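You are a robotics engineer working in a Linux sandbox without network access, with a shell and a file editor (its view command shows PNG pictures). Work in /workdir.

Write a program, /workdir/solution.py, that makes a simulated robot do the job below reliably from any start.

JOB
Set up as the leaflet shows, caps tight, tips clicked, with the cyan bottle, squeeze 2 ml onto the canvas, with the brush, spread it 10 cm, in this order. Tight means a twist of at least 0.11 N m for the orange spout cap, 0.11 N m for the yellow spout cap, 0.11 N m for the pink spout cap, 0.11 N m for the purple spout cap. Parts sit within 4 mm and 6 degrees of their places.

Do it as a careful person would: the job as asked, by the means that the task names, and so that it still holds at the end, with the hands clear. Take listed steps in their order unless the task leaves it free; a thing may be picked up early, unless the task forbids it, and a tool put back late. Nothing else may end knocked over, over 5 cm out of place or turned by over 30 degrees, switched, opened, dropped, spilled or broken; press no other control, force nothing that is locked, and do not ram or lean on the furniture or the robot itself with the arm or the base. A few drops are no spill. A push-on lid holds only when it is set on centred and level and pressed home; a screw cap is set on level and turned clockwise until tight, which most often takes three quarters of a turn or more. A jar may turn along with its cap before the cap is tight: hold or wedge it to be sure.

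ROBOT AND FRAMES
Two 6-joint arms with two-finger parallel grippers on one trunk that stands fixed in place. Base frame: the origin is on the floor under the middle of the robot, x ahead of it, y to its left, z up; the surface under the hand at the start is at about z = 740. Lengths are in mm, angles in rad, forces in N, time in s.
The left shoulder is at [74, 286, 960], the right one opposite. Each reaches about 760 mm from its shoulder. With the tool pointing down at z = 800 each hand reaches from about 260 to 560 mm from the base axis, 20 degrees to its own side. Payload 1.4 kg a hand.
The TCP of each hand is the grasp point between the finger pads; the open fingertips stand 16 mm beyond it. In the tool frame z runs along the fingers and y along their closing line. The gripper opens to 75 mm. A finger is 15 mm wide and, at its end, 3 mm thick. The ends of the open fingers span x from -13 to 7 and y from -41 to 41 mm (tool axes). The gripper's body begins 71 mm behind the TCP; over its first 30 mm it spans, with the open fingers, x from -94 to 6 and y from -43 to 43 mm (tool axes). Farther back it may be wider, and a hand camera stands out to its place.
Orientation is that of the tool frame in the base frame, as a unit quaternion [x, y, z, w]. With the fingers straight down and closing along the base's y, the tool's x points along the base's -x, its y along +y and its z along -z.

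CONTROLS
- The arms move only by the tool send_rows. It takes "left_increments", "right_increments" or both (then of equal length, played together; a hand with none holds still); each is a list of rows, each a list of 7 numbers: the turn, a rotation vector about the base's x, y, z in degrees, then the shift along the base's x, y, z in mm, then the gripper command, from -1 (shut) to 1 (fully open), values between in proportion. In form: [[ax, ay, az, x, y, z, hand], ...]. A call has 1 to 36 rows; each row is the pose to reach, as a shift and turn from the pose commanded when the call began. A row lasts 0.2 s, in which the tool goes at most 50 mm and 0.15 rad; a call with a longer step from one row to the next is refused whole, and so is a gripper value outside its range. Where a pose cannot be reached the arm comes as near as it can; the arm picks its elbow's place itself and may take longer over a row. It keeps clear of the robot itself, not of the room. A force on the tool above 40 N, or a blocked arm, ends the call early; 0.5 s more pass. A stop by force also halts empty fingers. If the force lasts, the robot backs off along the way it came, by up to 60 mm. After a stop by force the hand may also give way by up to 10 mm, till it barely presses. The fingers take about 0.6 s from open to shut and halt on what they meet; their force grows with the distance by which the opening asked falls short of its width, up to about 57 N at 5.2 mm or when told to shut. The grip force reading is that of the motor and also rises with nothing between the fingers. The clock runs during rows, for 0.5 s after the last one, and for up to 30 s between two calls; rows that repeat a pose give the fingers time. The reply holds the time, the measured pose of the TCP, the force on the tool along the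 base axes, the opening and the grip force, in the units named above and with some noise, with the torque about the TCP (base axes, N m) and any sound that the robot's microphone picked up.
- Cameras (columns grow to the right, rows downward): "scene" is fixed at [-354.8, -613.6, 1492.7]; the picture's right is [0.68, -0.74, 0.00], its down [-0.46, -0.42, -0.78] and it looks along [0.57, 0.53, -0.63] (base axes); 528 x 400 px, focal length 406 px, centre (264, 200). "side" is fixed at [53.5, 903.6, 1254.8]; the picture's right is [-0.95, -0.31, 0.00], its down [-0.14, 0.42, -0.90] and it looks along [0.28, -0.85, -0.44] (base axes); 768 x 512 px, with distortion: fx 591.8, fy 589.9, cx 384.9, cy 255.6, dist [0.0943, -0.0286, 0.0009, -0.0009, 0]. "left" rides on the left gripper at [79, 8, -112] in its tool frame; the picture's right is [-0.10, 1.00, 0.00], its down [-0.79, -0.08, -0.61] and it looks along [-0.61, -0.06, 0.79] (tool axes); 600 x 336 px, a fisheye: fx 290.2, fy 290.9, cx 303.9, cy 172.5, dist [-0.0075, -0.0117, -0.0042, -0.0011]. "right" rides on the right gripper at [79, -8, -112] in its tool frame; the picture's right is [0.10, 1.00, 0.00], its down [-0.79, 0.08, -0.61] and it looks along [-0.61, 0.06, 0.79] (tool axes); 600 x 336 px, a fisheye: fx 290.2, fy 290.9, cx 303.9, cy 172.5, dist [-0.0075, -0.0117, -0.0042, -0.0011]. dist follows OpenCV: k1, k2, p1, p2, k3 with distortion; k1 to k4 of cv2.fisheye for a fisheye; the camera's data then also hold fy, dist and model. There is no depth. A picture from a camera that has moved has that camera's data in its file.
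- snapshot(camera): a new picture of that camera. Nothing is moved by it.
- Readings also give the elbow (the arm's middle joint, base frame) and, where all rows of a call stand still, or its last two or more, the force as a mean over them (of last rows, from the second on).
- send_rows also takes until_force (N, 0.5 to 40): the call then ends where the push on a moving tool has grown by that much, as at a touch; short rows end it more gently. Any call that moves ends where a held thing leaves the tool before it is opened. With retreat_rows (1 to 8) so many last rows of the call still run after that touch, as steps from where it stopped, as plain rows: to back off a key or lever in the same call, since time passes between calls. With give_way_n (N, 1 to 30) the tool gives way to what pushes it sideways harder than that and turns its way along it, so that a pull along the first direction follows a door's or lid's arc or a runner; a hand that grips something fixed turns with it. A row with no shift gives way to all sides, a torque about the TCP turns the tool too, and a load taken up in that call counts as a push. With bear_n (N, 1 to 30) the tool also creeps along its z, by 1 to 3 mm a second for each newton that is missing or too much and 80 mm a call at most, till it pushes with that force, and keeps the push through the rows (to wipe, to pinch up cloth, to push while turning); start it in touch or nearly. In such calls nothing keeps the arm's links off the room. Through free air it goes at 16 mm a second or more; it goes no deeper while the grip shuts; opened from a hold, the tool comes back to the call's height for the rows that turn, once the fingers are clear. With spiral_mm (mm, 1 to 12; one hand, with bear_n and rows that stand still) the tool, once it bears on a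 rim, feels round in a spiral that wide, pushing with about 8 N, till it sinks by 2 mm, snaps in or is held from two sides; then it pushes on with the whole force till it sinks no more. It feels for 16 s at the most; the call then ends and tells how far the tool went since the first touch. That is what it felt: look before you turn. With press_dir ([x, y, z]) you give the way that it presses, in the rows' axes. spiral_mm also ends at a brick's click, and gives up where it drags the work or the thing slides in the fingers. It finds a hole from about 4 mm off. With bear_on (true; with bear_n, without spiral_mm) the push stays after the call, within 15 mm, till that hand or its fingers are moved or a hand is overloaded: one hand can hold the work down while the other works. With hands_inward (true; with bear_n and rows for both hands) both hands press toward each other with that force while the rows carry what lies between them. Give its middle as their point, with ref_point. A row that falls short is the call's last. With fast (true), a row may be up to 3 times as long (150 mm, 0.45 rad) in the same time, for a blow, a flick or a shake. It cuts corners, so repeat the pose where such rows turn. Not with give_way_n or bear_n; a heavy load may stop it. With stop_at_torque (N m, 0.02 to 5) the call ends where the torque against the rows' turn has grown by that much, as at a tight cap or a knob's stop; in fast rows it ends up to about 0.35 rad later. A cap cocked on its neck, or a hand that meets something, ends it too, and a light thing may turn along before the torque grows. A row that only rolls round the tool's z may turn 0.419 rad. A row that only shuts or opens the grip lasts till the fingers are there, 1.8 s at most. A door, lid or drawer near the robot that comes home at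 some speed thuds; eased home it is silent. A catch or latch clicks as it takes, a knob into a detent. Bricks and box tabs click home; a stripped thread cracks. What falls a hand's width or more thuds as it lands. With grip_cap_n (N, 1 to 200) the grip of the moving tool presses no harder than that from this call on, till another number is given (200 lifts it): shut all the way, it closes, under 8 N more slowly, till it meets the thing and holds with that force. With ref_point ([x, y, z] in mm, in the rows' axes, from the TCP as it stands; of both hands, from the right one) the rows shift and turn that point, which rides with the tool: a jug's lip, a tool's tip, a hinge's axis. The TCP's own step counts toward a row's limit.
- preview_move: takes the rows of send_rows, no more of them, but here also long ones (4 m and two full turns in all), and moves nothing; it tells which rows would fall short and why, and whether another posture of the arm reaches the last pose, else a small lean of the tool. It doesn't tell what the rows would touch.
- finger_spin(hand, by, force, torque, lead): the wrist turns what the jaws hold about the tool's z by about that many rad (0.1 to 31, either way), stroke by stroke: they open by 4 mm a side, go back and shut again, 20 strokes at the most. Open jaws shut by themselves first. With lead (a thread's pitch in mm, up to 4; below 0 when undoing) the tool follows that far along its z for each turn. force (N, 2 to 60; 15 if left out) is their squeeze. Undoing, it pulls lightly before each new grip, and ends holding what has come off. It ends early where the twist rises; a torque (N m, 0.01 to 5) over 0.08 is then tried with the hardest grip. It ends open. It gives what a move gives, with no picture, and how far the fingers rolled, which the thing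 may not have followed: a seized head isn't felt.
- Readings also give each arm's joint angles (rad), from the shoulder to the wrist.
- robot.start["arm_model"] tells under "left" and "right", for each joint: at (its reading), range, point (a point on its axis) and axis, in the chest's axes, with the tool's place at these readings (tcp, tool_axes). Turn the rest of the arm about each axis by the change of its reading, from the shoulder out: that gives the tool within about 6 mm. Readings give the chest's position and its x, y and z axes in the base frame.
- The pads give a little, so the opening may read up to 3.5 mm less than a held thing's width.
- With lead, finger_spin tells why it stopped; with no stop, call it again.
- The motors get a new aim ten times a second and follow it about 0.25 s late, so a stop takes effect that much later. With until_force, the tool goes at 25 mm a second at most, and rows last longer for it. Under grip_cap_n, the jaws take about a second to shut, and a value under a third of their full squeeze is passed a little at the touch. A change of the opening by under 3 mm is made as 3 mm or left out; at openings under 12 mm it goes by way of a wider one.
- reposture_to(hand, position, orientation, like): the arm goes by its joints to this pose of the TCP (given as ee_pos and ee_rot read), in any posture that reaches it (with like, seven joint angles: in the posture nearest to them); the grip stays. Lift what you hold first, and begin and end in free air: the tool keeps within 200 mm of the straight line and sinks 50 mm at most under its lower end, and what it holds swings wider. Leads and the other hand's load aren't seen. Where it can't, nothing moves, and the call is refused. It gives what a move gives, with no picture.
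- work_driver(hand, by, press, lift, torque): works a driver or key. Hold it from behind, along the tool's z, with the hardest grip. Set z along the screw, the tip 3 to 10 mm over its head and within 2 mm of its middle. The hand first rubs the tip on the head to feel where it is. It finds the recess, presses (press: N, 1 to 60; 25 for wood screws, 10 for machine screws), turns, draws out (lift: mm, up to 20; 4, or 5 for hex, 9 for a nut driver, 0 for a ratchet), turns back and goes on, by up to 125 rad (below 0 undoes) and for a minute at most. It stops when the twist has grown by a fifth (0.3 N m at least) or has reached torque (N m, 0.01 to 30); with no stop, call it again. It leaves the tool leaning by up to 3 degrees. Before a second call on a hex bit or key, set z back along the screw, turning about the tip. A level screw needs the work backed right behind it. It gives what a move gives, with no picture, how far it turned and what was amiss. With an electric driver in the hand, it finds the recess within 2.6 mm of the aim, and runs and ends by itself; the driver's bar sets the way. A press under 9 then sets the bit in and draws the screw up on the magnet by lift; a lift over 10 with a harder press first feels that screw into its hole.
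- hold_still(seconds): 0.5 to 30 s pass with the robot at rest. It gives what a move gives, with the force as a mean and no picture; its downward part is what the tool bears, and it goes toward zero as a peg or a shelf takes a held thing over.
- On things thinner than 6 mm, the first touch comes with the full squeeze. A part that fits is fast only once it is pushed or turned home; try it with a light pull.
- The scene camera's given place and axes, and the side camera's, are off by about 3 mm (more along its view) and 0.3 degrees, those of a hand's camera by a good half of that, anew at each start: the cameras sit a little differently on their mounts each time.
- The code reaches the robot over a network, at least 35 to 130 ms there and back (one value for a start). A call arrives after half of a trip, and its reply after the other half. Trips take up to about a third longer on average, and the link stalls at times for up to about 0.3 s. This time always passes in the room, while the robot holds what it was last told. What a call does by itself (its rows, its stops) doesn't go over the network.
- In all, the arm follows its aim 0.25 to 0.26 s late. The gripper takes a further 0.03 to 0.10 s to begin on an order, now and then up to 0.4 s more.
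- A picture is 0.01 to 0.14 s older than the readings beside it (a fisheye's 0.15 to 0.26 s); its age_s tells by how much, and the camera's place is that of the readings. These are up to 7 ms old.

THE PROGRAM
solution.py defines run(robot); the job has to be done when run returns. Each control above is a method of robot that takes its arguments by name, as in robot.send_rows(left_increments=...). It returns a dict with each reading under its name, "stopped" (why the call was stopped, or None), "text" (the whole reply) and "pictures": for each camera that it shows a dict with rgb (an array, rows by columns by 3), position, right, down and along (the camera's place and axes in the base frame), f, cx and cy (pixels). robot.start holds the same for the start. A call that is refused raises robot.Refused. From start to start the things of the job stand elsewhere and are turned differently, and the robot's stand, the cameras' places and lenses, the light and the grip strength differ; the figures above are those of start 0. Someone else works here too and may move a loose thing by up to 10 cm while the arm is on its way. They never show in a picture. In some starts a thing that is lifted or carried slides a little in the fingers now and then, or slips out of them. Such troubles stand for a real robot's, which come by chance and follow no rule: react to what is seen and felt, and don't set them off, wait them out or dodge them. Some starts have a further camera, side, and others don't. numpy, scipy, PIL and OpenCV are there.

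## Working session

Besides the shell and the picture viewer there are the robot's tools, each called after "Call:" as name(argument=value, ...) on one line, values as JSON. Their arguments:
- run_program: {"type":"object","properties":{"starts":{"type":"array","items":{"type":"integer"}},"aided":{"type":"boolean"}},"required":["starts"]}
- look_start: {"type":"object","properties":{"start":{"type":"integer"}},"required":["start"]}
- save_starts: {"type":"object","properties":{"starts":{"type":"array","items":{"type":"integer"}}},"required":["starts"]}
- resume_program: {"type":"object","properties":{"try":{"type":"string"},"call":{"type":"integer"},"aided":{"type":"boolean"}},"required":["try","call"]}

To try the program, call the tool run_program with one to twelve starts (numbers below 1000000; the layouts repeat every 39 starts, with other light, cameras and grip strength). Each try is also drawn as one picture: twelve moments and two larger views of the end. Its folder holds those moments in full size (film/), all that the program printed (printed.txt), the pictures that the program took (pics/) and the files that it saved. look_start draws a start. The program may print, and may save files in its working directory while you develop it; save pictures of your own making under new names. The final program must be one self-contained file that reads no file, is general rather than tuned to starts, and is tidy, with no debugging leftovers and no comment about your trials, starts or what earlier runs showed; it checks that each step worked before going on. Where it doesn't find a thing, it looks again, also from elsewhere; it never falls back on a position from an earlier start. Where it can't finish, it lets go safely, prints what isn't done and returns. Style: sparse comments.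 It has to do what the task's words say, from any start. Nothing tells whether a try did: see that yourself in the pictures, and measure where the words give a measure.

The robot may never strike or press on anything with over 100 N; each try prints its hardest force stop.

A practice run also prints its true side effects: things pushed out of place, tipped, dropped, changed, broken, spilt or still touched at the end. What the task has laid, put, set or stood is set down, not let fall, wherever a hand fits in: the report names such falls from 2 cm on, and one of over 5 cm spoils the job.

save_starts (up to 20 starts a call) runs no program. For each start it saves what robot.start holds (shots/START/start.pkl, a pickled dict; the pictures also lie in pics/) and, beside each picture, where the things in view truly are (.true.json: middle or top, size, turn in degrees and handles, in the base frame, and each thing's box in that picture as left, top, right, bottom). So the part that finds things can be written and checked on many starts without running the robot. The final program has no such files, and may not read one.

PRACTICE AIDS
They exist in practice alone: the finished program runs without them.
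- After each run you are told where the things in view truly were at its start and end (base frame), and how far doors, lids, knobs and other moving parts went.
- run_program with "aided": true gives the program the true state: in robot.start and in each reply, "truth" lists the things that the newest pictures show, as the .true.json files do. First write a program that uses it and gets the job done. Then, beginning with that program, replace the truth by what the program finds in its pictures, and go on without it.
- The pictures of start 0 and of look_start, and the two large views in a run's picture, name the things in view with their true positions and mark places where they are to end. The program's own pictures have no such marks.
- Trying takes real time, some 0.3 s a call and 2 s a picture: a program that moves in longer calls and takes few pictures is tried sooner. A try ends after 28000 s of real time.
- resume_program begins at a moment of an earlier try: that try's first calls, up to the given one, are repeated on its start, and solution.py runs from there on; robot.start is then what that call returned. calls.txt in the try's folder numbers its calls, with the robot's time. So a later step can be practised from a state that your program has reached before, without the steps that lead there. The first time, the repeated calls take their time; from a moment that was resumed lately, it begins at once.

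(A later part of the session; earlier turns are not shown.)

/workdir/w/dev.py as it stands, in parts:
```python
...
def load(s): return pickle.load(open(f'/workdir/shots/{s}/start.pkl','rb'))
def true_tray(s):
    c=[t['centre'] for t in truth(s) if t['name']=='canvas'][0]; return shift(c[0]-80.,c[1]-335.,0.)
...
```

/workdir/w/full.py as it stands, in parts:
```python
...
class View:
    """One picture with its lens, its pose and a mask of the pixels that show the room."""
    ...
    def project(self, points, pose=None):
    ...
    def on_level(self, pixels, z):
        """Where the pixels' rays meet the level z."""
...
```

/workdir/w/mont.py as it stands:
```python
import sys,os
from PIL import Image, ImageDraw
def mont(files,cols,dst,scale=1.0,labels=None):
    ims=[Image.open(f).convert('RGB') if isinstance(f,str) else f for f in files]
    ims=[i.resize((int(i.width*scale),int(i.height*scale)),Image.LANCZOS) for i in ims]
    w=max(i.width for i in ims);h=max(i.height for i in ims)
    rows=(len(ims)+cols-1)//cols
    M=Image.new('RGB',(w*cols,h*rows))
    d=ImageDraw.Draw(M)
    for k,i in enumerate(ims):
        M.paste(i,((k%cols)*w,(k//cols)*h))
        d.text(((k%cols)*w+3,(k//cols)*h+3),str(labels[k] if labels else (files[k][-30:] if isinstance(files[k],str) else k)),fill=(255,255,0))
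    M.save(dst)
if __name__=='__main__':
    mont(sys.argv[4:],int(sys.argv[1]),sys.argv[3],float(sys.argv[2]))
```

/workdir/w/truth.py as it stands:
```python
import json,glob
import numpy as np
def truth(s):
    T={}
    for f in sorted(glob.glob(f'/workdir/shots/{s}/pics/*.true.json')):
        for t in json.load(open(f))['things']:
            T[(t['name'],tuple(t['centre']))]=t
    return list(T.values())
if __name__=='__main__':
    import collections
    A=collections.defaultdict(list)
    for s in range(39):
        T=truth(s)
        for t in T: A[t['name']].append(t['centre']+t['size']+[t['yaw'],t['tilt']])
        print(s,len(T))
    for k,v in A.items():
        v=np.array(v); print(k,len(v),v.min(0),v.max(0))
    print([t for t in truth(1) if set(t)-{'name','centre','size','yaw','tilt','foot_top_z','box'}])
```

View /workdir/w/a.png

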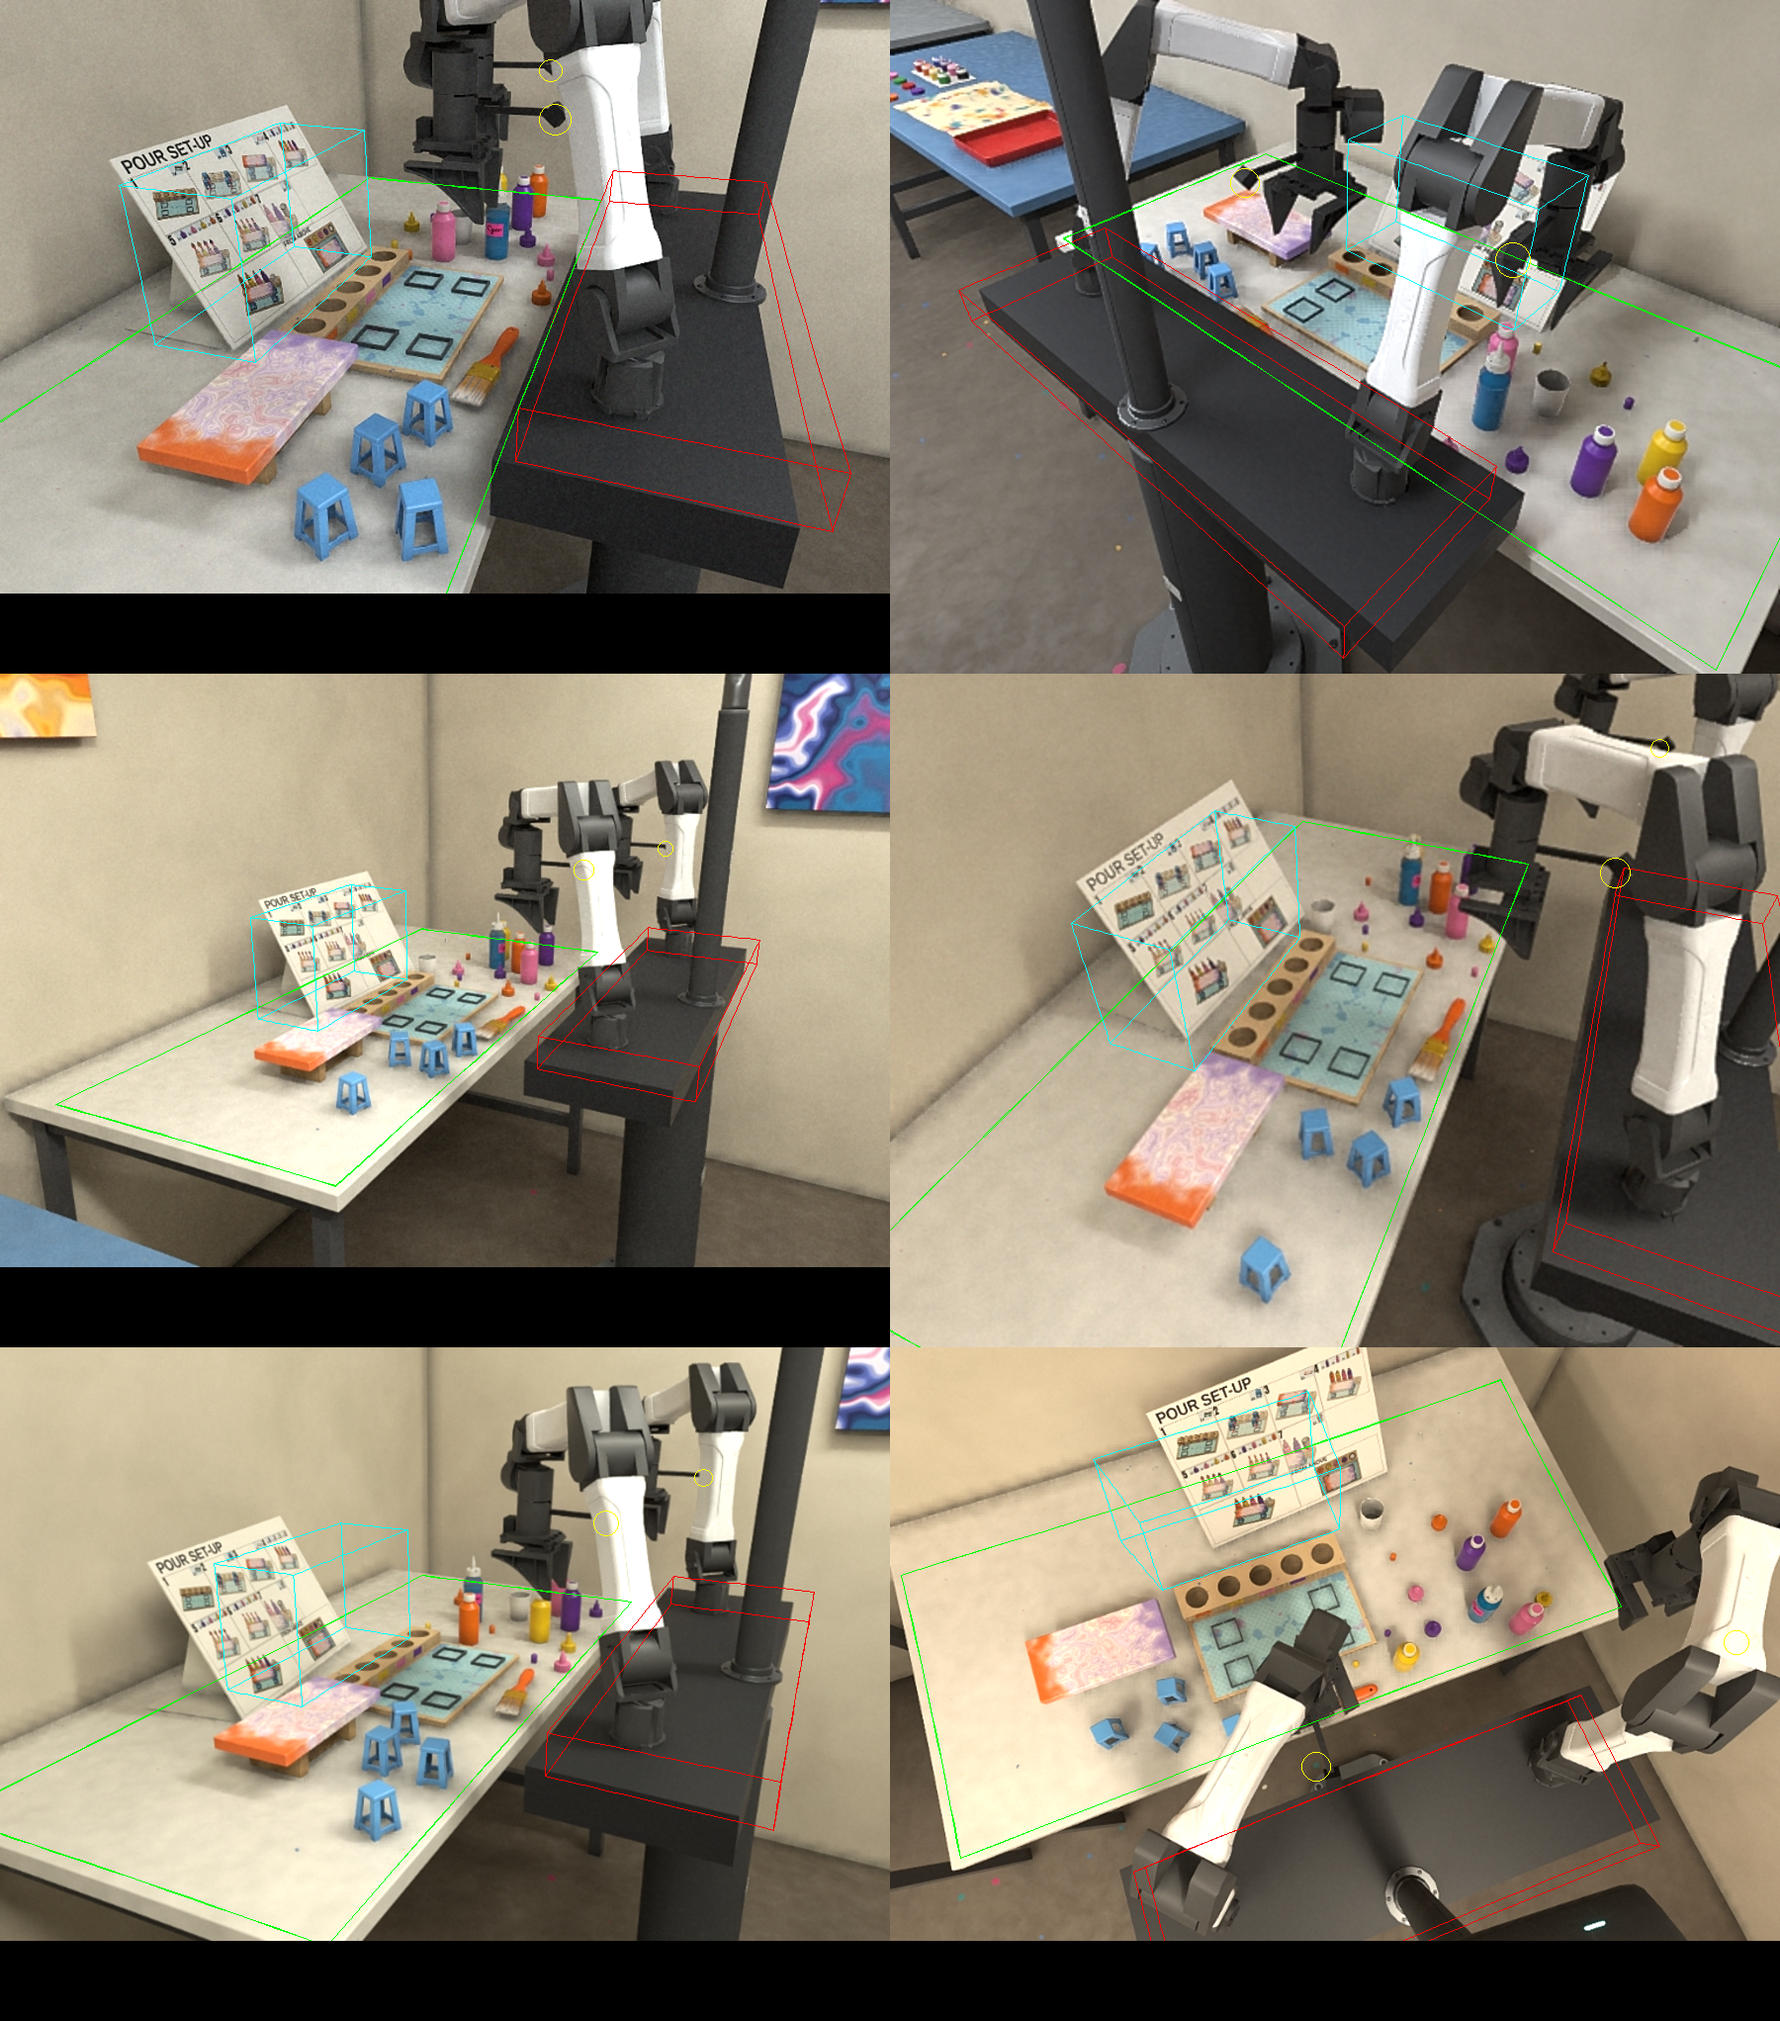

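```bash
cd /workdir/w; cat > t12.py <<'E'
from dev import *
from scipy.optimize import least_squares
def V(s,c): 
    v=View(load(s)['pictures'][c]); return v,900/v.rgb.shape[1]
obs=[(0,'side',(1,1,1),(497,465)),(0,'side',(0,1,1),(807,535)),(0,'side',(0,1,0),(793,592)),(0,'side',(1,1,0),(497,520)),
(5,'side',(1,1,1),(530,392)),(5,'side',(0,1,1),(682,426)),(5,'side',(0,1,0),(680,455)),(5,'side',(0,-1,1),(755,278)),
(0,'scene',(0,-1,1),(508,650)),(0,'scene',(1,-1,1),(642,497)),(0,'scene',(0,1,1),(92,290)),(14,'side',(1,-1,1),(708,343)),(14,'side',(0,-1,1),(779,474)),(14,'side',(1,1,1),(232,530))]
obs=[(V(s,c),k,p) for s,c,k,p in obs]
def r(x): return np.concatenate([v.project(np.array([[x[k[0]],k[1]*x[2],x[3+k[2]]]]))[0]*sc-p for (v,sc),k,p in obs])
o=least_squares(r,[-80,160,430,800,870]); print(o.x,np.abs(o.fun).max())
for s,c,pts in [(5,'side',[(343,528),(5,428)]),(14,'side',[(65,527),(735,250)]),(0,'side',[(372,178)])]:
    v,sc=V(s,c); print(s,v.on_level(np.array(pts)/sc,740)-true_tray(s)[:3,3])
for s,c,pts in [(0,'side',[(232,352),(375,258)]),(5,'side',[(315,1027-681),(412,987-681)]),(9,'side',[(243,1737-1362),(355,1662-1362)]),(14,'side',[(1230-900,1565-1362),(1403-900,1487-1362)])]:
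    v,sc=V(s,c); print('leaflet foot',s,v.on_level(np.array(pts)/sc,742)[:,:2]-true_tray(s)[:2,3])
v,sc=V(0,'side')
for z in (980,1000,1020,1040): print(z,v.on_level(np.array([(112,162),(290,107)])/sc,z)[:,:2]-true_tray(0)[:2,3])
E
python t12.py
```

```text
[-77.6  163.07 434.96 795.75 856.18] 5.105865967434454
5 [[-209.51  700.15  740.  ]
 [ 504.49  700.36  740.  ]]
14 [[-203.23  694.45  740.  ]
 [-163.34 -682.9   740.  ]]
0 [[ 409.71 -690.28  740.  ]]
leaflet foot 0 [[ 240.66  179.81]
 [ 187.29 -202.72]]
leaflet foot 5 [[ 250.45  134.11]
 [ 195.32 -219.55]]
leaflet foot 9 [[ 248.47  288.2 ]
 [ 276.55 -104.71]]
leaflet foot 14 [[ 236.12   64.91]
 [ 277.77 -349.14]]
980 [[ 446.74  105.22]
 [ 417.55 -342.26]]
1000 [[ 390.47  163.32]
 [ 363.4  -251.59]]
1020 [[ 334.19  221.43]
 [ 309.25 -160.92]]
1040 [[277.91 279.54]
 [255.1  -70.24]]
```

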